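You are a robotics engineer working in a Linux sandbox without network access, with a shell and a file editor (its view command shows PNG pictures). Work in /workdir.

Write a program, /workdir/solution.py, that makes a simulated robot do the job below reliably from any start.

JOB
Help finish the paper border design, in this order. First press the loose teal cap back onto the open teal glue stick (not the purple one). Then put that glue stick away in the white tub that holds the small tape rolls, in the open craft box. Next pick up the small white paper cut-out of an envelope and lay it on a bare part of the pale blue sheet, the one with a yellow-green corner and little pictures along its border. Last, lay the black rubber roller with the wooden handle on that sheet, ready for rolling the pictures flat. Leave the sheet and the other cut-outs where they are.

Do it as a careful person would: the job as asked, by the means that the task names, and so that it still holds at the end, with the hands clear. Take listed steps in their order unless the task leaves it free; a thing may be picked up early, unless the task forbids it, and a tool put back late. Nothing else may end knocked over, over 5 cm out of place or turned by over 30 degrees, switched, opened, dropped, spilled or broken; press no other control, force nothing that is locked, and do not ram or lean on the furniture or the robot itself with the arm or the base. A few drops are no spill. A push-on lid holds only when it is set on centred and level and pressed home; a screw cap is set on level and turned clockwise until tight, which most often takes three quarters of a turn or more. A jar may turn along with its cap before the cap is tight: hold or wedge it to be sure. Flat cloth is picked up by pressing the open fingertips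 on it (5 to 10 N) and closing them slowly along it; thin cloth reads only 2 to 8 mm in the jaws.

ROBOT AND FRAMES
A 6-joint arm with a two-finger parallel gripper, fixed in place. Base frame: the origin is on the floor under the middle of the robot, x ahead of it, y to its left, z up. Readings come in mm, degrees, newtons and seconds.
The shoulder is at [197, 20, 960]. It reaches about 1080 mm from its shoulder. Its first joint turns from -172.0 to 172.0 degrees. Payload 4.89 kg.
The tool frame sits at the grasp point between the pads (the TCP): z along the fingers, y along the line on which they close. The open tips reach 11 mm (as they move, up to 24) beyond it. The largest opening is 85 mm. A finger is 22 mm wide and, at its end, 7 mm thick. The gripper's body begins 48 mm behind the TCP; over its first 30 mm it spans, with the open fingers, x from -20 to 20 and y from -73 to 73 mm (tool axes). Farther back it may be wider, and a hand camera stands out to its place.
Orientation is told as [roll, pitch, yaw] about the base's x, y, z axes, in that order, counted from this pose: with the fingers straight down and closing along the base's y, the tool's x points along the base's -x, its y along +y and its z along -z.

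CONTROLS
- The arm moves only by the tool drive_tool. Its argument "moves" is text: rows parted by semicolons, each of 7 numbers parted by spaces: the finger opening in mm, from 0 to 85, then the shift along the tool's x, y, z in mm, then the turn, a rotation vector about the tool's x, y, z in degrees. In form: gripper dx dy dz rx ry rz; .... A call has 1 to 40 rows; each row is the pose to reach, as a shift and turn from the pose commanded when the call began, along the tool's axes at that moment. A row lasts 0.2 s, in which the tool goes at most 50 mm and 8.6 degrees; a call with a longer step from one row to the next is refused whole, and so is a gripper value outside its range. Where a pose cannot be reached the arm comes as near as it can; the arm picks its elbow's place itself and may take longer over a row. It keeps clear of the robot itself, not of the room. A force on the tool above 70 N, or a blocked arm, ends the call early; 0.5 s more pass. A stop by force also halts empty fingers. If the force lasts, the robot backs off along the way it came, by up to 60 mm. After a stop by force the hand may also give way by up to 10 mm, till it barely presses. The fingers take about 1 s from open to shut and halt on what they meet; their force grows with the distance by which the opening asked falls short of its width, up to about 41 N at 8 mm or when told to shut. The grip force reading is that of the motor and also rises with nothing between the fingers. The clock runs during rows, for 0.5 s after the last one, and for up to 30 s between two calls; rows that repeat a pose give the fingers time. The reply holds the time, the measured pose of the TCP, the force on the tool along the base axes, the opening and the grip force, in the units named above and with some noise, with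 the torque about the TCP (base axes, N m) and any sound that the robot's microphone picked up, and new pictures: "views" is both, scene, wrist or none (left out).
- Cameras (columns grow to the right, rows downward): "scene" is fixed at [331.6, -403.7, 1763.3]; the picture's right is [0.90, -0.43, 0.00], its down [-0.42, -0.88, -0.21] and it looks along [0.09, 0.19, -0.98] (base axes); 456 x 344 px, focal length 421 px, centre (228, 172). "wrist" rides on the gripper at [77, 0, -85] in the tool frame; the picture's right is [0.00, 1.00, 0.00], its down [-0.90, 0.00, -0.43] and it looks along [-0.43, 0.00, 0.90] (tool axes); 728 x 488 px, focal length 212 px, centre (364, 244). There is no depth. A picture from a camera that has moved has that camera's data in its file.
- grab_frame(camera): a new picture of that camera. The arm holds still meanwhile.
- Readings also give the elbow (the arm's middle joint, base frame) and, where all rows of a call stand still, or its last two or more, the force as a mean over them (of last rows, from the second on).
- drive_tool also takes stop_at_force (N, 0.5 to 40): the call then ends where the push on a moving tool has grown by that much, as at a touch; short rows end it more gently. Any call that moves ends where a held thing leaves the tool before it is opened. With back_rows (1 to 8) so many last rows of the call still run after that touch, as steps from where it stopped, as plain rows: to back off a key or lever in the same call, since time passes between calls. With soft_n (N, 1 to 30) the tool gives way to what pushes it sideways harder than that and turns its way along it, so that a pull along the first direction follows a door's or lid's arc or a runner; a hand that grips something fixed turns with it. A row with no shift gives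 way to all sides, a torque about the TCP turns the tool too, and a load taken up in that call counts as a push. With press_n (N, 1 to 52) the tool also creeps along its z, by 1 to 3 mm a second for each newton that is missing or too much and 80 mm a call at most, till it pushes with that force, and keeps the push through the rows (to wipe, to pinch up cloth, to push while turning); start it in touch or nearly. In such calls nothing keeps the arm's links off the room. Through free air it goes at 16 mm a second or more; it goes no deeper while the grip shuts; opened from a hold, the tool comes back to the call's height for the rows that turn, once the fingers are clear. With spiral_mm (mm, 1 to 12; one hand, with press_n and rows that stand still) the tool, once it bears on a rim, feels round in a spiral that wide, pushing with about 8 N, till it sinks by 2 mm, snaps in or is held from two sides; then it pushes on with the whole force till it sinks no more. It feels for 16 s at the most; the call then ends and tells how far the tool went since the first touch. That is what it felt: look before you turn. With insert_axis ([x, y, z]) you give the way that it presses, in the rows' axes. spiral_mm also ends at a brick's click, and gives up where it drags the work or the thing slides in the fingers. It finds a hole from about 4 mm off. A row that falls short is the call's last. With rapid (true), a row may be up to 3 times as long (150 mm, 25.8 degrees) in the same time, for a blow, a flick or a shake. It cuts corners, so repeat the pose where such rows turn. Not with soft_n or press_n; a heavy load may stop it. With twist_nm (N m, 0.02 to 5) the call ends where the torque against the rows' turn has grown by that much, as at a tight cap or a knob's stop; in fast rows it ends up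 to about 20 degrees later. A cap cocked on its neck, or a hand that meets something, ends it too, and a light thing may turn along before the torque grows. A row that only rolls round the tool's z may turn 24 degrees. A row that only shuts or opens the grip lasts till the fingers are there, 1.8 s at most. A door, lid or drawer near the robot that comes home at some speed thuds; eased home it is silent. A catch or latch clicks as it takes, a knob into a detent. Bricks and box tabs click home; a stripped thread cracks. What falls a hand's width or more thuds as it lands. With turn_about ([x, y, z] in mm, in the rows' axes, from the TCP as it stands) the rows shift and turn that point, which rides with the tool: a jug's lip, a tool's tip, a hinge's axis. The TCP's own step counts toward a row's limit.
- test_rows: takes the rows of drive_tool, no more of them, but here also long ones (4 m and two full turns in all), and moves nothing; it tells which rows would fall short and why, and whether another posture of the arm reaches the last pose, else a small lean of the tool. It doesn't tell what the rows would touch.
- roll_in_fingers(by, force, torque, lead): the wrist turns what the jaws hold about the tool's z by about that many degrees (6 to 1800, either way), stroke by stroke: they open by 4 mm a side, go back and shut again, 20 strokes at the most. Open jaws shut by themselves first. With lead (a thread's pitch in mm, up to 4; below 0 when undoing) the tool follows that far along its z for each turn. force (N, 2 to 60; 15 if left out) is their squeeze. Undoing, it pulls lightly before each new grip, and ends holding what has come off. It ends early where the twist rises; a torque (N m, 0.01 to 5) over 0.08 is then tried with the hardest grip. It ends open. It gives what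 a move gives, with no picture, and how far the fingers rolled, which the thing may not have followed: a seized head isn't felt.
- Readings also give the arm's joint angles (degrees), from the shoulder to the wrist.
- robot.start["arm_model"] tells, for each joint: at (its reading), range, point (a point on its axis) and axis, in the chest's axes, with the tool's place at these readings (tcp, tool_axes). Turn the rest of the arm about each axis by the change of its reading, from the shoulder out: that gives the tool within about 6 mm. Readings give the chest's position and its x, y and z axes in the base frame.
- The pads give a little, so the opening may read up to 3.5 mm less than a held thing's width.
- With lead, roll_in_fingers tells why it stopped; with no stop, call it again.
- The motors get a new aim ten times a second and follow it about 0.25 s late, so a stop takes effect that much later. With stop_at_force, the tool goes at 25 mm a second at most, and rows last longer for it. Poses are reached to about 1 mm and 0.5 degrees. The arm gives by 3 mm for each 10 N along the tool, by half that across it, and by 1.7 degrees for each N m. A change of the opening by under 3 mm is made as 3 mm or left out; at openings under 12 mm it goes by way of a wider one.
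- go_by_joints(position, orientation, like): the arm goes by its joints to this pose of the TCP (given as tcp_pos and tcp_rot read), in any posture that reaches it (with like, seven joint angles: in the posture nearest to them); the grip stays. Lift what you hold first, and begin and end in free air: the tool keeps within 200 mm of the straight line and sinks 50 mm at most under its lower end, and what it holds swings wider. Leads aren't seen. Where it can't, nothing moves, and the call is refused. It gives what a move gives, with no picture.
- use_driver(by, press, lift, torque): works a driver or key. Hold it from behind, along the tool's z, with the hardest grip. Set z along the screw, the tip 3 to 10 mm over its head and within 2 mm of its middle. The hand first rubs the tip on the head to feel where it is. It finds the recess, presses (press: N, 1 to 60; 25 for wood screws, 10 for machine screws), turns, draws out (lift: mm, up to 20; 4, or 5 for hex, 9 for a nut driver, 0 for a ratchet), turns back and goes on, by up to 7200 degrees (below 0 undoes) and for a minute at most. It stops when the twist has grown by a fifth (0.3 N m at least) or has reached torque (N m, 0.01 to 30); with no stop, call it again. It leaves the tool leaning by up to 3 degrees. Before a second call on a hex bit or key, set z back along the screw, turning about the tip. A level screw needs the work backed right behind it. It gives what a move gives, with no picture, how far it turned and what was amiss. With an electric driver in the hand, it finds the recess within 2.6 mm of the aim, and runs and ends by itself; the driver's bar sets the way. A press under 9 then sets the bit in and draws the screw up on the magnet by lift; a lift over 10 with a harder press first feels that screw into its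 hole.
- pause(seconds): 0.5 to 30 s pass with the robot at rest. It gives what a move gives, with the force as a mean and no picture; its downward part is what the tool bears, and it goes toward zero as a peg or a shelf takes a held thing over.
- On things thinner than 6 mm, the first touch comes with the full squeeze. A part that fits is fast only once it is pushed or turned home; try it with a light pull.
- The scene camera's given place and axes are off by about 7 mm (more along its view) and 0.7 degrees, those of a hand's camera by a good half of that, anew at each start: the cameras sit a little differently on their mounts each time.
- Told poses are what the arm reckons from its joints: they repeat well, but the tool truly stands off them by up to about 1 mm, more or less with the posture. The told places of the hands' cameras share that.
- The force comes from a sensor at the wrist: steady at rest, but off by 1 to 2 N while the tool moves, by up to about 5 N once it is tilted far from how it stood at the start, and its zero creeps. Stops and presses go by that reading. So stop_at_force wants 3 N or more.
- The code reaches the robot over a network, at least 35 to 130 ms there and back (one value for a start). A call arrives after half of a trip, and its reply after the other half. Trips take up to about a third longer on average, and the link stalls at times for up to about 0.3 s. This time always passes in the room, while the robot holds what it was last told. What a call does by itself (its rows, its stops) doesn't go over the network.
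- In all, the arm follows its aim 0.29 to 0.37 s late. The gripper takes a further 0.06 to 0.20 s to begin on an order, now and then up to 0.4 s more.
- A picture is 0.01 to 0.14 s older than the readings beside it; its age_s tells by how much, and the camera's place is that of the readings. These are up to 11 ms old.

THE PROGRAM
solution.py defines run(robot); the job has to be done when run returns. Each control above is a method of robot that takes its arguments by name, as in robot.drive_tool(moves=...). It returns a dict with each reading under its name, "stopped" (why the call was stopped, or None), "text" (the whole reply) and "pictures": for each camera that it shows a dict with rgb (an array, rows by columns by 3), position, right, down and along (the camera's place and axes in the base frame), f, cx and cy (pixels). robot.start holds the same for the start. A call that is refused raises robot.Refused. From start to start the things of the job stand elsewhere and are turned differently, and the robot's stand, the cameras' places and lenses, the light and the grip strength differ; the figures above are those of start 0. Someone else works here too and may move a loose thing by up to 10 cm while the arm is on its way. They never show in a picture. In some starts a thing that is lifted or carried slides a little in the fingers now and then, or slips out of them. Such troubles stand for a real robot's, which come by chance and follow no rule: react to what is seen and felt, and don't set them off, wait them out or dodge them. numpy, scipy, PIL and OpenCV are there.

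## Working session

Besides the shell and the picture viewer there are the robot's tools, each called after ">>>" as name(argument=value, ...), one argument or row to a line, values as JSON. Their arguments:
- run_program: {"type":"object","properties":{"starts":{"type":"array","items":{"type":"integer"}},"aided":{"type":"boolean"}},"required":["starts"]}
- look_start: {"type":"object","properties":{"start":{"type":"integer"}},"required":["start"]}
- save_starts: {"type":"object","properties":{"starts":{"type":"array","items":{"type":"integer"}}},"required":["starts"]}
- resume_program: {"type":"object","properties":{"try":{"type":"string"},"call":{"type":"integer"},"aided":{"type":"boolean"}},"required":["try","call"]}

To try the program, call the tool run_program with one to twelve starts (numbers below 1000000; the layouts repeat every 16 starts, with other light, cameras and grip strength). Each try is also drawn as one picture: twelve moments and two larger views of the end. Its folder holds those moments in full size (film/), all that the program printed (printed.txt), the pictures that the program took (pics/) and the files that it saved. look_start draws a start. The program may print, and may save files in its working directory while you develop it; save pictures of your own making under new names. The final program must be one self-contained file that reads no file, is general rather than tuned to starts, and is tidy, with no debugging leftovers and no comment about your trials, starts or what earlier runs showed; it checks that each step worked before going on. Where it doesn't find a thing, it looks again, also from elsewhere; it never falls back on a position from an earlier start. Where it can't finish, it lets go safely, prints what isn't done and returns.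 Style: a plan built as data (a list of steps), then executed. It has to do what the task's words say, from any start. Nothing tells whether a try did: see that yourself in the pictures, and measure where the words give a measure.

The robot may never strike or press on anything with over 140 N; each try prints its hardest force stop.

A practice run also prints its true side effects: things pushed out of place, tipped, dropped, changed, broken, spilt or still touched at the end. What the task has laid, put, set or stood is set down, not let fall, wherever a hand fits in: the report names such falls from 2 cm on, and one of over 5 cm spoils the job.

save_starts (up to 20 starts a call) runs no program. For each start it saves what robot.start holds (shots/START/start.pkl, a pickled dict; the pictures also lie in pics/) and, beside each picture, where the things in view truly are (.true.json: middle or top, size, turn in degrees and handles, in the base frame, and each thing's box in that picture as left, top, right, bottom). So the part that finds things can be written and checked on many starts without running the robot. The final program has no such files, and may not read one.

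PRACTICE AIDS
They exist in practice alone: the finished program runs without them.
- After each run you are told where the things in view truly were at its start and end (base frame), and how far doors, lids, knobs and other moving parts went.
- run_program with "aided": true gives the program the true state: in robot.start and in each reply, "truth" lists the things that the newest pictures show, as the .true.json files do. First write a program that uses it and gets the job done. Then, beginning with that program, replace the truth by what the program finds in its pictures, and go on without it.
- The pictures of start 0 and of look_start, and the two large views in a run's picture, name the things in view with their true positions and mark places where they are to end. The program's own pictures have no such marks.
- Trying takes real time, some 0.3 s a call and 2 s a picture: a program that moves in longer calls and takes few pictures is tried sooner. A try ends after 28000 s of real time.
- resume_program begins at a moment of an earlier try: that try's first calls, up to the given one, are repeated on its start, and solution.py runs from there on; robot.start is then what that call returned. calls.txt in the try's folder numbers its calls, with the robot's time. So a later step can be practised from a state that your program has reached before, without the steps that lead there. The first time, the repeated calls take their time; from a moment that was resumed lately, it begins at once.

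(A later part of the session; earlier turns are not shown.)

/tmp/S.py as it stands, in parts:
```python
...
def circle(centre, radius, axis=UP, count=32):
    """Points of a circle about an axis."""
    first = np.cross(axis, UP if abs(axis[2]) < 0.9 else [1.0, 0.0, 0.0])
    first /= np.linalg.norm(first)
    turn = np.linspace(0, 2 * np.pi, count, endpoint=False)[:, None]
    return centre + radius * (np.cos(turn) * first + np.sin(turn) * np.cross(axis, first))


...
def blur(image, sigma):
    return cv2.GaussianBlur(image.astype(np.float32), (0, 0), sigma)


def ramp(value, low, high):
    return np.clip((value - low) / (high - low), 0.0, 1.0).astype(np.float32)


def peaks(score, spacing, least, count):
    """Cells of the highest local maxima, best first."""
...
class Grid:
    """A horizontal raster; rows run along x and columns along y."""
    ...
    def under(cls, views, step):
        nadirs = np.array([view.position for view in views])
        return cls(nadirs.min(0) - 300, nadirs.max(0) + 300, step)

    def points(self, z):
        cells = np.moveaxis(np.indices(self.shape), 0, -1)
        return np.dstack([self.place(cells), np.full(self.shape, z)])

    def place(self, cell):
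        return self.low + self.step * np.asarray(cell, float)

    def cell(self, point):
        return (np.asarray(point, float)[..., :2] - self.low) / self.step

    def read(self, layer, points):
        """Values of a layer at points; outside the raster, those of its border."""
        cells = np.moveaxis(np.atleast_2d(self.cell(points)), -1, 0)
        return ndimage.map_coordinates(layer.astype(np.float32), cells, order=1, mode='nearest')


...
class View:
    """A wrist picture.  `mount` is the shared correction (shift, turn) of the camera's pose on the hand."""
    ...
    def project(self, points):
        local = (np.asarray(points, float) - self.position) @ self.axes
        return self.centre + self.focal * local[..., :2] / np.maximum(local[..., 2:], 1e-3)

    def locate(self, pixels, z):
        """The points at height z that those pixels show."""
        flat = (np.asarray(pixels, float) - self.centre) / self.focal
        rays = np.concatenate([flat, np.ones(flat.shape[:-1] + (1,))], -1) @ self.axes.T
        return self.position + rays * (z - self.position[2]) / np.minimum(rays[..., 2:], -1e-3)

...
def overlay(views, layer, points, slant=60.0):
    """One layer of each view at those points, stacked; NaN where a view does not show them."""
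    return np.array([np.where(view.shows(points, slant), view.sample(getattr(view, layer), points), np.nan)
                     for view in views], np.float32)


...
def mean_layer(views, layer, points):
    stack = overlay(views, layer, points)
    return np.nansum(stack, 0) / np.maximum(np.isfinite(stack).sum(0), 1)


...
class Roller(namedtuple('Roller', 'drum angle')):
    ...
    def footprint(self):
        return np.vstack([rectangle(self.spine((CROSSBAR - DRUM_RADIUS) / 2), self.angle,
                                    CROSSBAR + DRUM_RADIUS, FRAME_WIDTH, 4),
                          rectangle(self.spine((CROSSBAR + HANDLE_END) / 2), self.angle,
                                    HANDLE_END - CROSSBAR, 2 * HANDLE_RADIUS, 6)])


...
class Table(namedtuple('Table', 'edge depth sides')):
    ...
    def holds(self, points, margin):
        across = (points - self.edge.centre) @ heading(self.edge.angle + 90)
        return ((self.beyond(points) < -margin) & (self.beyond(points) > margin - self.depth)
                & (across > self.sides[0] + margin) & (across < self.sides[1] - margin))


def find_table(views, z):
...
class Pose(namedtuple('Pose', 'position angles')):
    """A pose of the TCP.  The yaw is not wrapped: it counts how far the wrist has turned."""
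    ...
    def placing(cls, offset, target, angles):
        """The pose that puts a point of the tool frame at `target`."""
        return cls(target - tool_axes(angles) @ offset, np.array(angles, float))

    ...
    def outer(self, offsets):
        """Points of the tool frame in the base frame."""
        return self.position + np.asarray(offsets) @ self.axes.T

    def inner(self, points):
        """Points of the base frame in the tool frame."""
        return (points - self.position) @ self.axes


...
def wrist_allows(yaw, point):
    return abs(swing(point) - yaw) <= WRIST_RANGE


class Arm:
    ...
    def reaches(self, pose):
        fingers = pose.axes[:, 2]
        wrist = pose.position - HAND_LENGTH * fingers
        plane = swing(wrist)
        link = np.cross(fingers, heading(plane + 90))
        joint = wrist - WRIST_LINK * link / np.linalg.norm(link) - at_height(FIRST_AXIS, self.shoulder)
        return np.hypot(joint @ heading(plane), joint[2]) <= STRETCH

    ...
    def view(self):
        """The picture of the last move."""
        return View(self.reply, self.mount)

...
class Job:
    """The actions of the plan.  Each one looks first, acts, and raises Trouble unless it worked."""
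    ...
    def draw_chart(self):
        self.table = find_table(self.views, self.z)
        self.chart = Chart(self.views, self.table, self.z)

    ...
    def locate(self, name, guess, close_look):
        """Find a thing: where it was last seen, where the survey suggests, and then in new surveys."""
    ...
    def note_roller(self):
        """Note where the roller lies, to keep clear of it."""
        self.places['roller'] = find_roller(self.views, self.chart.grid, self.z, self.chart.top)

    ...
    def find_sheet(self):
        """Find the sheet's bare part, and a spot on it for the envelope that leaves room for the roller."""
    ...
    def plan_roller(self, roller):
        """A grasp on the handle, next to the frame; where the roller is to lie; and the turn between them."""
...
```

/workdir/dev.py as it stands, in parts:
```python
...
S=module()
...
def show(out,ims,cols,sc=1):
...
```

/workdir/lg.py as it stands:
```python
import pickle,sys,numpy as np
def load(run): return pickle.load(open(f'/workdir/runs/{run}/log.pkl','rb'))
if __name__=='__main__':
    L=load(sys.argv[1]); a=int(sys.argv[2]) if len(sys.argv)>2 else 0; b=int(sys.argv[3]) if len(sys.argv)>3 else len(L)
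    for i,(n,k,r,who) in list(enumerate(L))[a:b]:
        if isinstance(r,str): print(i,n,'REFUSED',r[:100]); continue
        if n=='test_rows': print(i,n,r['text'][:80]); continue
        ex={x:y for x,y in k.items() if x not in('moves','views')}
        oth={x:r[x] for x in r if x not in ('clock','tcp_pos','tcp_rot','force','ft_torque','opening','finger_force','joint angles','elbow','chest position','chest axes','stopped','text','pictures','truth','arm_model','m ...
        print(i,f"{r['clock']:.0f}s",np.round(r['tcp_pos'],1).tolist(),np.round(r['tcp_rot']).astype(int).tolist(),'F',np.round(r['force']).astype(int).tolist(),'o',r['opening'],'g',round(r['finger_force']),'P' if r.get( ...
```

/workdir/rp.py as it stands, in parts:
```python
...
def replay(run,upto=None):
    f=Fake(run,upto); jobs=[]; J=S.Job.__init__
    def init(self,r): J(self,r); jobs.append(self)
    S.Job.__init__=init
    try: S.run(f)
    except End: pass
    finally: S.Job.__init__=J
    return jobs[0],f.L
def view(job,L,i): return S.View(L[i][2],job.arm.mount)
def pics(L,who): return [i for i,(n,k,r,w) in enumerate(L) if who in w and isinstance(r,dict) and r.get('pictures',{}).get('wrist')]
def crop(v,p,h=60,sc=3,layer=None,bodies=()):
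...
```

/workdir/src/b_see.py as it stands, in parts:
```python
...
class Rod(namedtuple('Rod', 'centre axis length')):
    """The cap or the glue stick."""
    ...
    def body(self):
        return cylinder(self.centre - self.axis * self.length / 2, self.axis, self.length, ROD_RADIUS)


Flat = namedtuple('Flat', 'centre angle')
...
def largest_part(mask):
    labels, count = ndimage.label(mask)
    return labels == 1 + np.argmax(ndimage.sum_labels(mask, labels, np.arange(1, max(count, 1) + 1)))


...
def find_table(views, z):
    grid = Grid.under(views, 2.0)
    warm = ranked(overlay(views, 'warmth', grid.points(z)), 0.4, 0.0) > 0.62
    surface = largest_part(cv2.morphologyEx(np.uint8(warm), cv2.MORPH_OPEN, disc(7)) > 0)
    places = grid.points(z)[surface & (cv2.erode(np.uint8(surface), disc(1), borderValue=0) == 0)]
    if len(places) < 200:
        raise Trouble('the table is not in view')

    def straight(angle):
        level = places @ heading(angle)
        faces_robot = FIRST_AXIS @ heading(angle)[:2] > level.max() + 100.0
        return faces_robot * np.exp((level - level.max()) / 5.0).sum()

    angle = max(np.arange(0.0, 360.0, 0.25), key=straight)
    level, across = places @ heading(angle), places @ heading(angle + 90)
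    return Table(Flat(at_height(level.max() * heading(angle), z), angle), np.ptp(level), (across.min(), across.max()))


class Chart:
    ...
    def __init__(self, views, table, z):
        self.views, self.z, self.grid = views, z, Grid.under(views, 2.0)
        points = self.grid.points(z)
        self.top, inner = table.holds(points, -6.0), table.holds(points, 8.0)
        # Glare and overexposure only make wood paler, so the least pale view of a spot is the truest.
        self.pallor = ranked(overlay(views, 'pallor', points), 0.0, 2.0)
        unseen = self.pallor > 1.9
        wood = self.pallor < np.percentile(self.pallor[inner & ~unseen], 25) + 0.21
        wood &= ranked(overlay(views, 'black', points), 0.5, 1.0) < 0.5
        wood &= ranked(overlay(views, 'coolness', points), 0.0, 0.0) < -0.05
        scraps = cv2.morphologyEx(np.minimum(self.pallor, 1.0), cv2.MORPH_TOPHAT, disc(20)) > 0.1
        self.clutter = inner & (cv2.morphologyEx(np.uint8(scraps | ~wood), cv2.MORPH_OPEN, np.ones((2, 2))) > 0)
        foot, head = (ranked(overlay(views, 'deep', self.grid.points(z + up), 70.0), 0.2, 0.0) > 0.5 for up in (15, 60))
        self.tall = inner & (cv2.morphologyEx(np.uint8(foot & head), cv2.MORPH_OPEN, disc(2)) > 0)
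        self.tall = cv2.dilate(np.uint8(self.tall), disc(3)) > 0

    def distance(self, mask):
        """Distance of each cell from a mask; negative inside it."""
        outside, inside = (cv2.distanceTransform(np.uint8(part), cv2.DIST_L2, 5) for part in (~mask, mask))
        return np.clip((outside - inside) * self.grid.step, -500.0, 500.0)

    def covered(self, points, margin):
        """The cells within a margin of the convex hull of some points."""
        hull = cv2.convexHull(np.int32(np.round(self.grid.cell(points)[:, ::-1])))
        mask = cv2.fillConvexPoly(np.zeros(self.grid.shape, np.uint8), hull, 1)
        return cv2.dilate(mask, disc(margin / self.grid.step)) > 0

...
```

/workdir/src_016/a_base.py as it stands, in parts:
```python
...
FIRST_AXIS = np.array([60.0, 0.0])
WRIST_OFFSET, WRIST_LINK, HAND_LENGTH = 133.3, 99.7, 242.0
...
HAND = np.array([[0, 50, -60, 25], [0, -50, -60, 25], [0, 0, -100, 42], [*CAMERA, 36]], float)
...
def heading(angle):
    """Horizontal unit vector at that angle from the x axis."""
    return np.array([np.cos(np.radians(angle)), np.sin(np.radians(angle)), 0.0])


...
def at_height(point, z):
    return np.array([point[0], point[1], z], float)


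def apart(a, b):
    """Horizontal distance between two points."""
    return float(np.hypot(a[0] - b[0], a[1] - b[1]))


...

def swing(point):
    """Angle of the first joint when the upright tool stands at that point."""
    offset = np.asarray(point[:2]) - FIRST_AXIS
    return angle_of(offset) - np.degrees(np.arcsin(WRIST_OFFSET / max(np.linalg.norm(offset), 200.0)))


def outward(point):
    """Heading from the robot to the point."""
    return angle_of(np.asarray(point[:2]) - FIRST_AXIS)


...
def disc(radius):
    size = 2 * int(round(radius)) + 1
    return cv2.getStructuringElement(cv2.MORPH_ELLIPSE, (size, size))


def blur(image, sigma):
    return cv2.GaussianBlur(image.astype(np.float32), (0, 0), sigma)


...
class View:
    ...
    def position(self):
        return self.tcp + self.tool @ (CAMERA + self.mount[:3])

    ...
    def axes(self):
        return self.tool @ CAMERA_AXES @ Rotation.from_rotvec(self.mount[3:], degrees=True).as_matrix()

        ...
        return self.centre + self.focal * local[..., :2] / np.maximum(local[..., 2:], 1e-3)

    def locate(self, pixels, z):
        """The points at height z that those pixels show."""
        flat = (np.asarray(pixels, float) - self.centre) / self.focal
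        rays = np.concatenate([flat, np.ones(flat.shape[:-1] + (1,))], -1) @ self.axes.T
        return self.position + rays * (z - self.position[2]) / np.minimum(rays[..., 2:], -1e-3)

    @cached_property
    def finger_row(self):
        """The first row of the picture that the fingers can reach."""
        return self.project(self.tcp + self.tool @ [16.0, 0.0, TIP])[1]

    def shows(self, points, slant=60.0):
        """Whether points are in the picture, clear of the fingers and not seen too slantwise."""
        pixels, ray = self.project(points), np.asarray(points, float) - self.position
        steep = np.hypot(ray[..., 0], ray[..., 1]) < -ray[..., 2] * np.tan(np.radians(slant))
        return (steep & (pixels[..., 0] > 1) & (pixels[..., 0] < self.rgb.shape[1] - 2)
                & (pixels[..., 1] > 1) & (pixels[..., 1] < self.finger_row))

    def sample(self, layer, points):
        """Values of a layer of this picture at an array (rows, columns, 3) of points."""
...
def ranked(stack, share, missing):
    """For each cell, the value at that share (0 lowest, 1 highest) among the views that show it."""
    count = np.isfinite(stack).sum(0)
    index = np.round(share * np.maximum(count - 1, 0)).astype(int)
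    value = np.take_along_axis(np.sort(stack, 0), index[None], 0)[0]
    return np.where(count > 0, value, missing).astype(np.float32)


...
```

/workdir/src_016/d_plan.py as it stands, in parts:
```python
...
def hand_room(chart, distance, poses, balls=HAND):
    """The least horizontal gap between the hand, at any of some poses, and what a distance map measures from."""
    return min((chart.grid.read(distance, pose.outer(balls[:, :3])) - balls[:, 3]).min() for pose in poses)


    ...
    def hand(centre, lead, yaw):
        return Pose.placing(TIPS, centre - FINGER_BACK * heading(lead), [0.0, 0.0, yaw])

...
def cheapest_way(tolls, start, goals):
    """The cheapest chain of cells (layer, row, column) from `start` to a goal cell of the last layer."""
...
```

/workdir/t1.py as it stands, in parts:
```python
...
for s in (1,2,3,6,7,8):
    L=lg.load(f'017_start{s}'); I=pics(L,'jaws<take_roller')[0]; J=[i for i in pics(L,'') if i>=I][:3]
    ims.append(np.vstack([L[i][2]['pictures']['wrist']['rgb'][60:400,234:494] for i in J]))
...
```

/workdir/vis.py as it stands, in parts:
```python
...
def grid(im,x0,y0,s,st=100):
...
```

>>> run_program(
  starts=[6,7],
  aided=true,
)

```text
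start 6: the program ran to its end; ended at 212 s after 86 calls; force stops 0; side effects: none; picture: runs/020_start6/film.png
truly, at the start (base frame, mm): glue stick middle [535.0, -405.0, 796.0], turned -90.0 degrees; tape tub middle [533.0, -147.0, 777.0], turned -86.0 degrees; envelope cut-out middle [765.0, -354.0, 750.0], its own corners [[752.0, -327.0, 750.0], [745.0, -378.0, 751.0], [778.0, -383.0, 751.0], [785.0, -331.0, 750.0]], 100% lying open; border sheet middle [613.0, 56.0, 750.0], its own corners [[496.0, 188.0, 750.0], [514.0, -91.0, 750.0], [730.0, -76.0, 750.0], [712.0, 202.0, 750.0]], 100% lying open; rubber roller middle [615.0, -590.0, 762.0], turned 102.0 degrees; permanent marker cap middle [780.0, -26.0, 877.0], turned -90.0 degrees; paint marker cap middle [764.0, -15.0, 864.0], turned -56.0 degrees; box latch middle [583.0, -63.0, 779.0], turned to 128.0 degrees (shut 0.0, open 128.0); ballpoint pen cap middle [794.0, -63.0, 876.0], turned -53.0 degrees; whiteboard marker cap middle [780.0, -9.0, 871.0], turned -152.0 degrees; highlighter cap middle [764.0, -35.0, 848.0], turned 59.0 degrees; gel pen cap middle [808.0, -53.0, 882.0], turned -8.0 degrees; button middle [581.0, -93.0, 765.0], turned 160.0 degrees; paper tape roll middle [541.0, -109.0, 765.0], turned -90.0 degrees; felt pen cap middle [819.0, -16.0, 894.0], turned 89.0 degrees; felt pen cap middle [808.0, 1.0, 886.0], turned 139.0 degrees
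truly, at the end (base frame, mm): glue stick middle [535.0, -405.0, 796.0], turned -90.0 degrees; tape tub middle [533.0, -147.0, 777.0], turned -86.0 degrees; envelope cut-out middle [804.0, -274.0, 750.0], its own corners [[823.0, -250.0, 750.0], [773.0, -266.0, 751.0], [783.0, -299.0, 751.0], [833.0, -282.0, 750.0]], 100% lying open; border sheet middle [613.0, 56.0, 750.0], its own corners [[496.0, 188.0, 750.0], [514.0, -91.0, 750.0], [730.0, -76.0, 750.0], [712.0, 202.0, 750.0]], 100% lying open; rubber roller middle [615.0, -590.0, 762.0], turned 102.0 degrees; lamp cut-out middle [774.0, -274.0, 750.0], its own corners [[765.0, -247.0, 750.0], [762.0, -279.0, 750.0], [792.0, -286.0, 750.0], [780.0, -250.0, 750.0]], 100% lying open; glue stick cap middle [900.0, -350.0, 764.0], turned -90.0 degrees; camera cut-out middle [766.0, -465.0, 750.0], its own corners [[758.0, -443.0, 750.0], [749.0, -480.0, 751.0], [771.0, -486.0, 751.0], [780.0, -449.0, 750.0]], 100% lying open; shoe cut-out middle [685.0, -421.0, 750.0], its own corners [[670.0, -408.0, 750.0], [687.0, -445.0, 751.0], [697.0, -411.0, 750.0], [689.0, -399.0, 750.0]], 100% lying open; clock cut-out middle [699.0, -477.0, 750.0], its own corners [[688.0, -460.0, 750.0], [681.0, -481.0, 751.0], [709.0, -492.0, 751.0], [715.0, -467.0, 750.0]], 100% lying open; box lid middle [598.0, -278.0, 769.0], turned to 188.0 degrees (shut 0.0, open 188.0); ballpoint pen cap middle [794.0, -63.0, 876.0], turned -53.0 degrees; cap cut-out middle [641.0, -456.0, 750.0], its own corners [[632.0, -439.0, 750.0], [634.0, -479.0, 751.0], [654.0, -452.0, 750.0], [648.0, -441.0, 750.0]], 100% lying open; gel pen cap middle [808.0, -53.0, 882.0], turned -8.0 degrees; pencil middle [776.0, -61.0, 840.0], turned -100.0 degrees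; binder clip jaw middle [673.0, -121.0, 760.0], turned to -0.0 degrees (shut 0.0, open 35.0)
truly, parts that move: box latch turns from 0 (shut) to 128 (open) degrees: 128 at the start, 128 to 128 on the way, 128 at the end; box lid turns from 0 (shut) to 188 (open) degrees: 188 at the start, 188 to 188 on the way, 188 at the end; roller drum turns from 0 (shut) to 360 (open) degrees: 2.9 at the start, 2.9 to 2.9 on the way, 2.9 at the end; glue stick paste slides from 0 (shut) to 48 (open) mm: -0 at the start, -0 to -0 on the way, -0 at the end; glue stick wheel turns from 0 (shut) to 2880 (open) degrees: -0 at the start, -0 to -0 on the way, -0 at the end; glue stick wheel turns from 0 (shut) to 2880 (open) degrees: -0 at the start, -0 to -0 on the way, -0 at the end; glue stick wheel turns from 0 (shut) to 2880 (open) degrees: -0 at the start, -0 to -0 on the way, -0 at the end; binder clip jaw turns from 0 (shut) to 35 (open) degrees: -0 at the start, -0 to -0 on the way, -0 at the end
  0 5.0 [  7.   2.  66.  21.   0.  16. -13.   1.   7. -26.   2.  58.] 1.1
{'name': 'envelope cut-out', 'centre': [804.0, -274.0, 750.0], 'corners': [[833.0, -282.0, 750.0], [823.0, -250.0, 750.0], [773.0, -266.0, 751.0], [783.0, -299.0, 751.0]], 'top_z': 751.0, 'own_corners': [[823.0, -250.0, 750.0], [773.0, -266.0, 751.0], [783.0, -299.0, 751.0], [833.0, -282.0, 750.0]], 'lies_open': 1.0}

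start 7: the program ran to its end; ended at 227 s after 88 calls; force stops 0; side effects: none; picture: runs/020_start7/film.png
truly, at the start (base frame, mm): glue stick middle [485.0, -405.0, 796.0], turned -90.0 degrees; tape tub middle [483.0, -147.0, 777.0], turned -86.0 degrees; envelope cut-out middle [715.0, -354.0, 750.0], its own corners [[702.0, -327.0, 750.0], [695.0, -378.0, 751.0], [728.0, -383.0, 751.0], [735.0, -331.0, 750.0]], 100% lying open; border sheet middle [563.0, 56.0, 750.0], its own corners [[446.0, 188.0, 750.0], [464.0, -91.0, 750.0], [680.0, -76.0, 750.0], [662.0, 202.0, 750.0]], 100% lying open; rubber roller middle [539.0, -632.0, 762.0], turned -124.0 degrees; paint marker cap middle [714.0, -15.0, 864.0], turned -56.0 degrees; whiteboard marker cap middle [730.0, -9.0, 871.0], turned -152.0 degrees; permanent marker cap middle [730.0, -27.0, 877.0], turned -90.0 degrees; felt pen cap middle [758.0, 1.0, 886.0], turned 139.0 degrees; felt pen cap middle [769.0, -17.0, 894.0], turned 89.0 degrees; highlighter cap middle [714.0, -35.0, 848.0], turned 59.0 degrees; felt pen cap middle [769.0, -35.0, 888.0], turned 39.0 degrees; gel pen cap middle [758.0, -53.0, 882.0], turned -8.0 degrees; pencil middle [726.0, -61.0, 840.0], turned -100.0 degrees; paint marker middle [714.0, -15.0, 815.0], turned -56.0 degrees; whiteboard marker middle [730.0, -9.0, 818.0], turned -152.0 degrees
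truly, at the end (base frame, mm): glue stick middle [485.0, -405.0, 796.0], turned -90.0 degrees; tape tub middle [483.0, -147.0, 777.0], turned -86.0 degrees; envelope cut-out middle [752.0, -278.0, 750.0], its own corners [[737.0, -304.0, 751.0], [784.0, -282.0, 751.0], [769.0, -251.0, 751.0], [722.0, -274.0, 751.0]], 100% lying open; border sheet middle [563.0, 56.0, 750.0], its own corners [[446.0, 188.0, 750.0], [464.0, -91.0, 750.0], [680.0, -76.0, 750.0], [662.0, 202.0, 750.0]], 100% lying open; rubber roller middle [539.0, -632.0, 762.0], turned -124.0 degrees; lamp cut-out middle [724.0, -275.0, 750.0], its own corners [[714.0, -247.0, 750.0], [711.0, -279.0, 750.0], [742.0, -286.0, 750.0], [729.0, -250.0, 750.0]], 100% lying open; glue stick cap middle [850.0, -350.0, 764.0], turned -90.0 degrees; camera cut-out middle [716.0, -465.0, 750.0], its own corners [[708.0, -444.0, 750.0], [698.0, -480.0, 751.0], [721.0, -486.0, 751.0], [730.0, -449.0, 750.0]], 100% lying open; shoe cut-out middle [635.0, -421.0, 750.0], its own corners [[620.0, -408.0, 750.0], [637.0, -445.0, 751.0], [647.0, -411.0, 750.0], [639.0, -399.0, 750.0]], 100% lying open; clock cut-out middle [649.0, -477.0, 750.0], its own corners [[638.0, -460.0, 750.0], [631.0, -481.0, 751.0], [659.0, -492.0, 751.0], [665.0, -467.0, 750.0]], 100% lying open; box lid middle [548.0, -278.0, 769.0], turned to 188.0 degrees (shut 0.0, open 188.0); ballpoint pen cap middle [744.0, -63.0, 876.0], turned -53.0 degrees; cap cut-out middle [591.0, -456.0, 750.0], its own corners [[582.0, -439.0, 750.0], [584.0, -479.0, 751.0], [604.0, -452.0, 750.0], [598.0, -442.0, 750.0]], 100% lying open; gel pen cap middle [758.0, -53.0, 882.0], turned -8.0 degrees; pencil middle [726.0, -61.0, 840.0], turned -100.0 degrees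; binder clip jaw middle [623.0, -121.0, 760.0], turned to -0.0 degrees (shut 0.0, open 35.0)
truly, parts that move: box lid turns from 0 (shut) to 188 (open) degrees: 188 at the start, 188 to 188 on the way, 188 at the end; roller drum turns from 0 (shut) to 360 (open) degrees: 2.9 at the start, 2.9 to 2.9 on the way, 2.9 at the end; glue stick paste slides from 0 (shut) to 48 (open) mm: -0 at the start, -0 to -0 on the way, -0 at the end; glue stick wheel turns from 0 (shut) to 2880 (open) degrees: -0 at the start, -0 to -0 on the way, -0 at the end; glue stick wheel turns from 0 (shut) to 2880 (open) degrees: -0 at the start, -0 to -0 on the way, -0 at the end; glue stick wheel turns from 0 (shut) to 2880 (open) degrees: -0 at the start, -0 to -0 on the way, -0 at the end; binder clip jaw turns from 0 (shut) to 35 (open) degrees: -0 at the start, -0 to -0 on the way, -0 at the end; binder clip jaw turns from 0 (shut) to 35 (open) degrees: -0 at the start, -0 to -0 on the way, -0 at the end
  0 5.2 [-13.   0.   8. -26.   0.  58.   6.   1.  67.  20.  -0.  17.] 1.2
{'name': 'envelope cut-out', 'centre': [752.0, -278.0, 750.0], 'corners': [[784.0, -282.0, 751.0], [769.0, -251.0, 751.0], [722.0, -274.0, 751.0], [737.0, -304.0, 751.0]], 'top_z': 751.0, 'own_corners': [[737.0, -304.0, 751.0], [784.0, -282.0, 751.0], [769.0, -251.0, 751.0], [722.0, -274.0, 751.0]], 'lies_open': 1.0}
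```

```bash
cd /workdir; cat > t_tall.py <<'E'
from rp import *
import json,pickle
ims=[]; out={}
for s in range(1,9):
    job,L=replay(f'017_start{s}',14)
    out[s]=job
    T=json.load(open(f'shots/{s}/pics/000_scene.true.json'))['things']
    o=np.array([t for t in T if t['name']=='envelope cut-out'][0]['centre'])-[715,-304,750]
    ch=job.chart; g=S.Grid(o[:2]+(380,-760),o[:2]+(960,270),2.0); P=g.points(job.z)
    im=np.full(P.shape[:2]+(3,),(220,170,110),np.uint8)
    im[ch.grid.read(ch.clutter,P)>.5]=(90,200,90); im[ch.grid.read(ch.tall,P)>.5]=(255,0,0); im[ch.grid.read(ch.top,P)<.5]=60
    for p,r in (((485,-355),13),((462,-405),13),((740,20),36)):
        c=g.cell(o[:2]+p); cv2.circle(im,(int(c[1]),int(c[0])),int(r/2),(0,0,255),1)
    ro=job.places['roller']
    if ro:
        for c in g.cell(ro.footprint()): cv2.circle(im,(int(c[1]),int(c[0])),1,(0,0,0),-1)
    ims.append(im)
    job.robot=job.arm.robot=None
show('v/a.png',ims,2,1)
E
python3 t_tall.py 2>&1 | grep -v Done | tail -3
```

```text
(no output)
```

View /workdir/v/a.png

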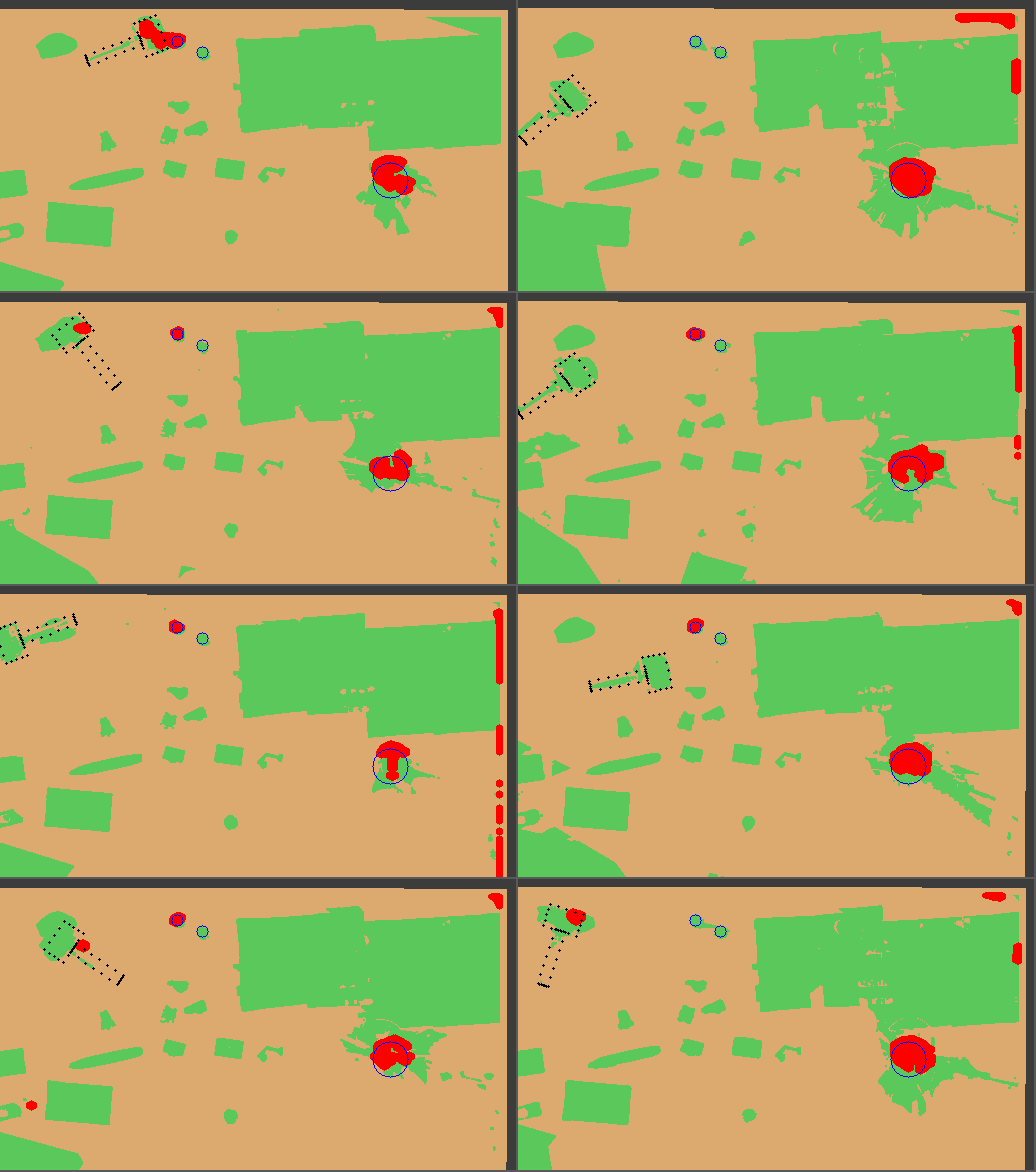

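```bash
cd /workdir; cp -r src src_017; cat > t_cache.py <<'E'
from rp import *
import json,pickle
out={}
for run,s in [(f'017_start{s}',s) for s in range(1,9)]+[('016_start0',0),('016_start2',2),('019_start6',6)]:
    job,L=replay(run,14)
    T=json.load(open(f'shots/{s}/pics/000_scene.true.json'))['things']
    o=np.array([t for t in T if t['name']=='envelope cut-out'][0]['centre'])-[715,-304,750]
    idx=[i for i in range(1,14) if isinstance(L[i][2],dict) and L[i][2].get('pictures')][:9]
    out[run]=dict(s=s,o=o,z=job.z,mount=job.arm.mount.copy(),replies=[L[i][2] for i in idx],start=L[0][2])
pickle.dump(out,open('v/surveys.pkl','wb'))
E
python3 t_cache.py | grep -v Done
cat >> dev.py <<'E'
def surveys():
    for run,d in pickle.load(open('/workdir/v/surveys.pkl','rb')).items():
        d['views']=[S.View(r,d['mount']) for r in d['replies']]; yield run,d
E
cat > t_pur.py <<'E'
from dev import *
ims=[]
for run,d in surveys():
    V,z,o=d['views'],d['z'],d['o']
    for v in V: v.purple=S.ramp(v.pallor,1.1,1.3)*S.ramp(v.coolness,0.03,-0.03)
    tb=S.find_table(V,z); g=S.Grid.under(V,2.)
    col=np.mean([S.mean_layer(V,'purple',g.points(z+h)) for h in (20,40,60,80)],0)*tb.holds(g.points(z),8)
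    col=S.blur(col,1.5)
    pk=S.peaks(col,15,0.05,3)
    print(run,[((g.place(c)-o[:2]).round().tolist(),round(float(col[c]),2)) for c in pk])
E
python3 t_pur.py
```

```text
017_start1 [([464.0, -413.0], 0.94), ([434.0, -407.0], 0.31), ([644.0, 217.0], 0.3)]
017_start2 [([464.0, -413.0], 0.71), ([452.0, -441.0], 0.24), ([466.0, -383.0], 0.2)]
017_start3 [([459.0, -412.0], 0.91), ([463.0, -378.0], 0.36), ([435.0, -392.0], 0.24)]
017_start4 [([465.0, -405.0], 0.95), ([435.0, -407.0], 0.31), ([467.0, -375.0], 0.24)]
017_start5 [([460.0, -412.0], 0.87), ([464.0, -382.0], 0.31), ([430.0, -406.0], 0.27)]
017_start6 [([461.0, -406.0], 0.97), ([459.0, -436.0], 0.27), ([431.0, -414.0], 0.21)]
017_start7 [([461.0, -406.0], 0.95), ([463.0, -376.0], 0.32), ([463.0, -436.0], 0.26)]
017_start8 [([462.0, -413.0], 0.71), ([464.0, -383.0], 0.37), ([456.0, -443.0], 0.23)]
016_start0 [([461.0, -412.0], 0.85), ([463.0, -382.0], 0.28), ([457.0, -442.0], 0.25)]
016_start2 [([465.0, -411.0], 0.71), ([453.0, -439.0], 0.25), ([467.0, -381.0], 0.19)]
019_start6 [([459.0, -406.0], 0.98), ([457.0, -436.0], 0.27), ([463.0, -376.0], 0.21)]
```

```bash
cd /workdir; cat > t_pur.py <<'E'
from dev import *
ims=[]
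for run,d in surveys():
    V,z,o=d['views'],d['z'],d['o']
    tb=S.find_table(V,z); g=S.Grid(o[:2]+(380,-760),o[:2]+(960,270),2.0)
    cols=[]
    for h in (15,40,65,90):
        P=g.points(z+h); st=S.overlay(V,'deep',P,70.)
        on=np.array([tb.holds(v.locate(v.project(P),z),0.) for v in V])
        st[~on]=np.nan
        cols.append(np.nansum(st,0)/np.maximum(np.isfinite(st).sum(0),1.5))
    col=S.blur(np.mean(cols,0),2.5)*tb.holds(g.points(z),8)
    pk=S.peaks(col,35,0.05,3)
    print(run,[((g.place(c)-o[:2]).round().tolist(),round(float(col[c]),2)) for c in pk])
    im=np.dstack([col]*3); im[col>.62]=(1,0,0); im=(im*255).astype(np.uint8)
    for p,r in (((485,-355),13),((462,-405),13),((740,20),36)):
        c=g.cell(o[:2]+p); cv2.circle(im,(int(c[1]),int(c[0])),int(r/2),(0,255,0),1)
    ims.append(im)
show('v/a.png',ims,3,.66)
E
python3 t_pur.py
```

```text
017_start1 [([712.0, 10.0], 1.0), ([462.0, -416.0], 0.9), ([764.0, 58.0], 0.53)]
017_start2 [([722.0, 2.0], 0.98), ([568.0, -620.0], 0.71), ([462.0, -408.0], 0.69)]
017_start3 [([736.0, 2.0], 0.97), ([462.0, -410.0], 0.84), ([452.0, -598.0], 0.79)]
017_start4 [([714.0, 42.0], 1.0), ([462.0, -406.0], 0.95), ([534.0, -610.0], 0.77)]
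017_start5 [([708.0, 24.0], 1.0), ([460.0, -404.0], 0.88), ([496.0, -724.0], 0.71)]
017_start6 [([720.0, 4.0], 0.97), ([462.0, -406.0], 0.96), ([556.0, -464.0], 0.7)]
017_start7 [([738.0, 6.0], 0.97), ([462.0, -406.0], 0.95), ([494.0, -616.0], 0.82)]
017_start8 [([716.0, 2.0], 0.99), ([456.0, -642.0], 0.87), ([460.0, -410.0], 0.72)]
016_start0 [([718.0, 4.0], 0.96), ([436.0, -574.0], 0.86), ([462.0, -410.0], 0.78)]
016_start2 [([720.0, 2.0], 0.98), ([570.0, -618.0], 0.7), ([464.0, -408.0], 0.68)]
019_start6 [([720.0, 4.0], 0.96), ([462.0, -406.0], 0.96), ([558.0, -464.0], 0.71)]
```

View /workdir/v/a.png

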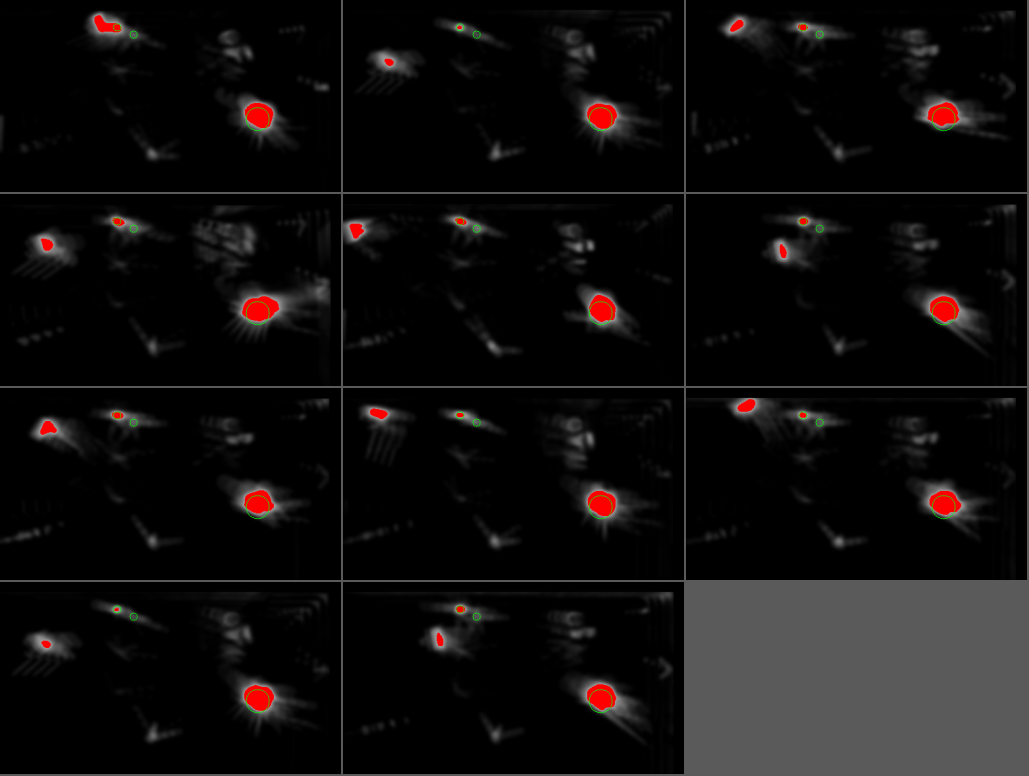

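```bash
cd /workdir; cat > ed.py <<'E'
def sub(f,a,b):
    p='/workdir/src/'+f; s=open(p).read()
    assert s.count(a)==1,(f,s.count(a),a[:60]); open(p,'w').write(s.replace(a,b))
def between(f,a,b,new):
    """replace from the start of a up to (not including) b"""
    p='/workdir/src/'+f; s=open(p).read()
    assert s.count(a)==1,(f,s.count(a),a[:60]); i=s.index(a); j=s.index(b,i+1) if b else len(s)
    open(p,'w').write(s[:i]+new+s[j:])
E
python3 - <<'E'
from ed import *
between('a_base.py','def swing(point):','def outward','''def radius_of(points):
    """Horizontal distance from the arm's first axis."""
    return np.linalg.norm(np.asarray(points)[..., :2] - FIRST_AXIS, axis=-1)


def swing(points):
    """Angle of the first joint when the upright tool stands at a point."""
    x, y = np.moveaxis(np.asarray(points)[..., :2] - FIRST_AXIS, -1, 0)
    return np.degrees(np.arctan2(y, x) - np.arcsin(WRIST_OFFSET / np.maximum(radius_of(points), 200.0)))


''')
sub('a_base.py','''    @cached_property
    def lime(self):''','''    @cached_property
    def purple(self):
        return ramp(self.pallor, 1.1, 1.3) * ramp(self.coolness, 0.03, -0.03)

    @cached_property
    def lime(self):''')
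sub('a_base.py','''def blur(image, sigma):''','''def opened(mask, radius):
    """A mask without the parts into which a disc of that many cells does not fit."""
    return cv2.morphologyEx(np.uint8(mask), cv2.MORPH_OPEN, disc(radius)) > 0


def grown(mask, radius):
    return cv2.dilate(np.uint8(mask), disc(radius)) > 0


def blur(image, sigma):''')
sub('b_see.py','''largest_part(cv2.morphologyEx(np.uint8(warm), cv2.MORPH_OPEN, disc(7)) > 0)''','largest_part(opened(warm, 7))')
sub('b_see.py','''self.views, self.z, self.grid = views, z, Grid.under(views, 2.0)''','self.views, self.table, self.z, self.grid = views, table, z, Grid.under(views, 2.0)')
between('b_see.py','''        foot, head = (ranked(overlay(views, 'deep\'''','    def distance(self, mask)','''
    def column(self, layer, heights):
        """For each cell, the mean of a layer above it, by the views that see it against the table."""
        means = []
        for height in heights:
            points = self.grid.points(self.z + height)[::2, ::2]
            stack = overlay(self.views, layer, points, 70.0)
            stack[[~self.table.holds(view.locate(view.project(points), self.z), 0.0) for view in self.views]] = np.nan
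            means.append(np.nansum(stack, 0) / np.maximum(np.isfinite(stack).sum(0), 1.5))
        return blur(cv2.resize(np.mean(means, 0), self.grid.shape[::-1]), 1.5) * self.top

    @cached_property
    def towers(self):
        """The cup of pens, and anything as large, dark and high."""
        return grown(opened(self.column('deep', (40.0, 65.0, 90.0)) > 0.55, 11), 6)

    @cached_property
    def tall(self):
        """The towers and the other glue stick."""
        return self.towers | grown(self.column('purple', (20.0, 40.0, 60.0, 80.0)) > 0.5, 3)

''')
sub('b_see.py','return cv2.dilate(mask, disc(margin / self.grid.step)) > 0','return grown(mask, margin / self.grid.step)')
sub('b_see.py','ndimage.label(cv2.morphologyEx(np.uint8(pale), cv2.MORPH_OPEN, disc(9)))','ndimage.label(opened(pale, 9))')
sub('d_plan.py','largest_part(cv2.morphologyEx(np.uint8(excess > 0.6 * np.percentile(excess, 97)), cv2.MORPH_OPEN, disc(4)))','largest_part(opened(excess > 0.6 * np.percentile(excess, 97), 4))')
sub('d_plan.py','def plan_slide(','''class Ground:
    """What a carried thing has to pass over, and what it and the hand have to keep away from."""

    def __init__(self, chart, clutter, bulky, tall):
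        self.chart = chart
        self.scraps, self.bulky, self.tall, self.towers = map(chart.distance, (clutter, bulky, tall, chart.towers))

    def clearance(self, points):
        """The height above the table at which a thing with that outline passes safely."""
        levels = ((self.towers, 205.0), (self.tall, 122.0), (self.bulky, 66.0))
        return next((height for near, height in levels if self.chart.grid.read(near, points).min() < 8.0), LOW)

    def tolls(self, places, pose, load):
        """How unwelcome it is to carry a load through places, with the hand turned as in a pose."""
        pose = Pose(np.zeros(3), pose.angles)
        points, balls = (places[:, :, None] + pose.outer(part) for part in (load, HAND[:, :3]))
        scraps, bulky, tall = (self.chart.grid.read(near, points).min(-1)
                               for near in (self.scraps, self.bulky, self.tall))
        room = np.minimum(tall, (self.chart.grid.read(self.tall, balls) - HAND[:, 3]).min(-1))
        inside = self.chart.table.inside(points).min(-1)
        awkward = ~wrist_allows(pose.angles[2], places) | (radius_of(places - HAND_LENGTH * pose.axes[:, 2]) > 900.0)
        return (1.0 + 0.3 * ramp(scraps, 10.0, 0.0) + 12.0 * ramp(bulky, 20.0, 0.0) + 20.0 * ramp(inside, 50.0, 0.0)
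                + 100.0 * ramp(room, 25.0, 0.0) ** 2 + 1000.0 * (awkward | (room < 0.0)))

    def route(self, start, goal, load):
        """Poses from one pose to another that keep a load over the open table, where a fall does no harm."""
        step = 12.0
        low = np.minimum(start.position, goal.position) - 400.0
        grid = Grid(start.position - step * np.round((start.position - low) / step),
                    np.maximum(start.position, goal.position) + 400.0, step)
        places = grid.points(0.0)
        angles = np.linspace(start.angles, goal.angles, 2 + int(abs(goal.angles[2] - start.angles[2]) / 12.0))
        tolls = np.array([self.tolls(places, Pose(None, turned), load) for turned in angles])
        first, last = (tuple(np.round(grid.cell(pose.position)).astype(int)) for pose in (start, goal))
        goals = np.zeros(grid.shape, bool)
        goals[last] = True
        cells = cheapest_way(tolls, (0, *first), goals)[1]
        way = smoothed(np.column_stack([grid.place(cells[:, 1:]), angles[cells[:, 0]]]))
        return [Pose(at_height(row, start.position[2]), row[2:]) for row in way[1:-1]] + [goal]


def smoothed(way):
    """Every second row of a chain of rows after rounding its corners; both ends stay."""
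    way = ndimage.uniform_filter1d(np.pad(way, ((2, 2), (0, 0)), 'edge'), 5, axis=0, mode='nearest')
    return np.vstack([way[:-1:2], way[-1:]])


def plan_slide(''')
sub('d_plan.py','''            way = ndimage.uniform_filter1d(np.pad(way, ((2, 2), (0, 0)), 'edge'), 5, axis=0, mode='nearest')
            way = np.vstack([way[:-1:2], way[-1:]])
            best = (cost, [hand(at_height(row, chart.z), lead + row[2], yaw + row[2]) for row in way])''','''            best = (cost, [hand(at_height(row, chart.z), lead + row[2], yaw + row[2]) for row in smoothed(way)])''')
sub('d_plan.py','OVERHANG = 18.5','LOW = 30.0                # how high things are carried over the open table\nOVERHANG = 18.5')
between('b_see.py','    def holds(self, points, margin):','def find_table(','''    def inside(self, points):
        """How far points lie from the nearest of the table's edges."""
        across, beyond = (points - self.edge.centre) @ heading(self.edge.angle + 90), self.beyond(points)
        return np.minimum.reduce([-beyond, beyond + self.depth, across - self.sides[0], self.sides[1] - across])

    def holds(self, points, margin):
        return self.inside(points) > margin


''')
E
cat > t_route.py <<'E'
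from dev import *
import json
class R: pass
ims=[]
for run,d in list(surveys())[:9]:
    r=R(); r.start=d['start']; job=S.Job(r); job.arm.mount[:]=d['mount']; job.views,job.z=d['views'],d['z']; z=job.z; o=d['o']
    t0=time.time(); job.draw_chart(); job.note_roller(); job.find_sheet(); ch=job.chart; ro=job.places['roller']
    job.places['envelope']=S.Flat(job.sheet.spot,0); job.places['glue stick']=S.Rod(o+[501,-138,805],S.UP,96.)
    grasp,goal,turn=job.plan_roller(ro); load=grasp.inner(ro.footprint()); end=S.Pose.placing(grasp.inner(ro.drum),goal.drum,grasp.angles+turn*S.UP)
    cl=ch.clutter&~ch.covered(ro.footprint(),10.)&(job.sheet.room<-4)
    G=S.Ground(ch,cl,S.opened(cl,10),ch.tall|ch.covered(job.places['glue stick'].body(),4.))
    t1=time.time(); way=G.route(grasp,end,load)
    print(run,round(t1-t0,1),round(time.time()-t1,1),len(way),grasp.angles.round(),round(turn),round(sum(S.apart(a.position,b.position) for a,b in zip(way,way[1:]))),''.join({30:'.',66:'b',122:'T',205:'X'}[int(G.clearance(p.outer(load)))] for p in way), round(S.hand_room(ch,G.tall,way)), all(job.arm.reaches(p) for p in way))
    g=S.Grid(o[:2]+(380,-860),o[:2]+(1000,270),2.0); P=g.points(z)
    im=np.full(P.shape[:2]+(3,),(220,170,110),np.uint8)
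    for m,c in ((G.scraps,(150,220,150)),(G.bulky,(60,160,60)),(G.tall,(255,0,0))): im[ch.grid.read(m,P)<0]=c
    im[ch.grid.read(ch.top,P)<.5]=60; im[ch.grid.read(job.sheet.room,P)>0]=(200,220,255)
    for p in [grasp]+way[2::4]+way[-1:]:
        q=p.outer(load)
        for part in (q[:16],q[16:]): cv2.polylines(im,[np.int32(g.cell(part)[:,::-1])],True,(0,0,0),1)
        c=g.cell(p.outer(S.CAMERA)); cv2.circle(im,(int(c[1]),int(c[0])),2,(0,0,255),-1)
    ims.append(im)
show('v/a.png',ims,2,.9)
E
python3 t_route.py
```

```text
017_start1 6.9 1.0 56 [  0.  -0. -69.] 169 1283 T....................................................... -6 True
017_start2 6.4 1.1 63 [ -1. -18. -50.] 150 1343 ............................................................... 24 True
017_start3 7.2 0.5 36 [-0. -0. 39.] 61 828 .......................bbbbbbbbbb... 26 True
017_start4 7.0 1.2 66 [  0.  -5. -55.] 175 1324 .................................................................. 23 True
017_start5 7.3 0.2 37 [  0.  -0. -70.] -10 938 .........................bbbbbbbbb... 21 True
017_start6 6.7 1.3 51 [  0.  -0. -78.] 178 1122 ................................................... 22 True
017_start7 7.5 0.4 34 [-0.  0. 56.] 44 810 ......................bbbbbbbbb... 22 True
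017_start8 7.0 0.9 57 [ -0.  -0. -17.] 117 1359 ......................................................... 24 True
016_start0 6.8 0.5 35 [-0. -0. 28.] 72 818 ......................bbbbbbbbbb... 28 True
```

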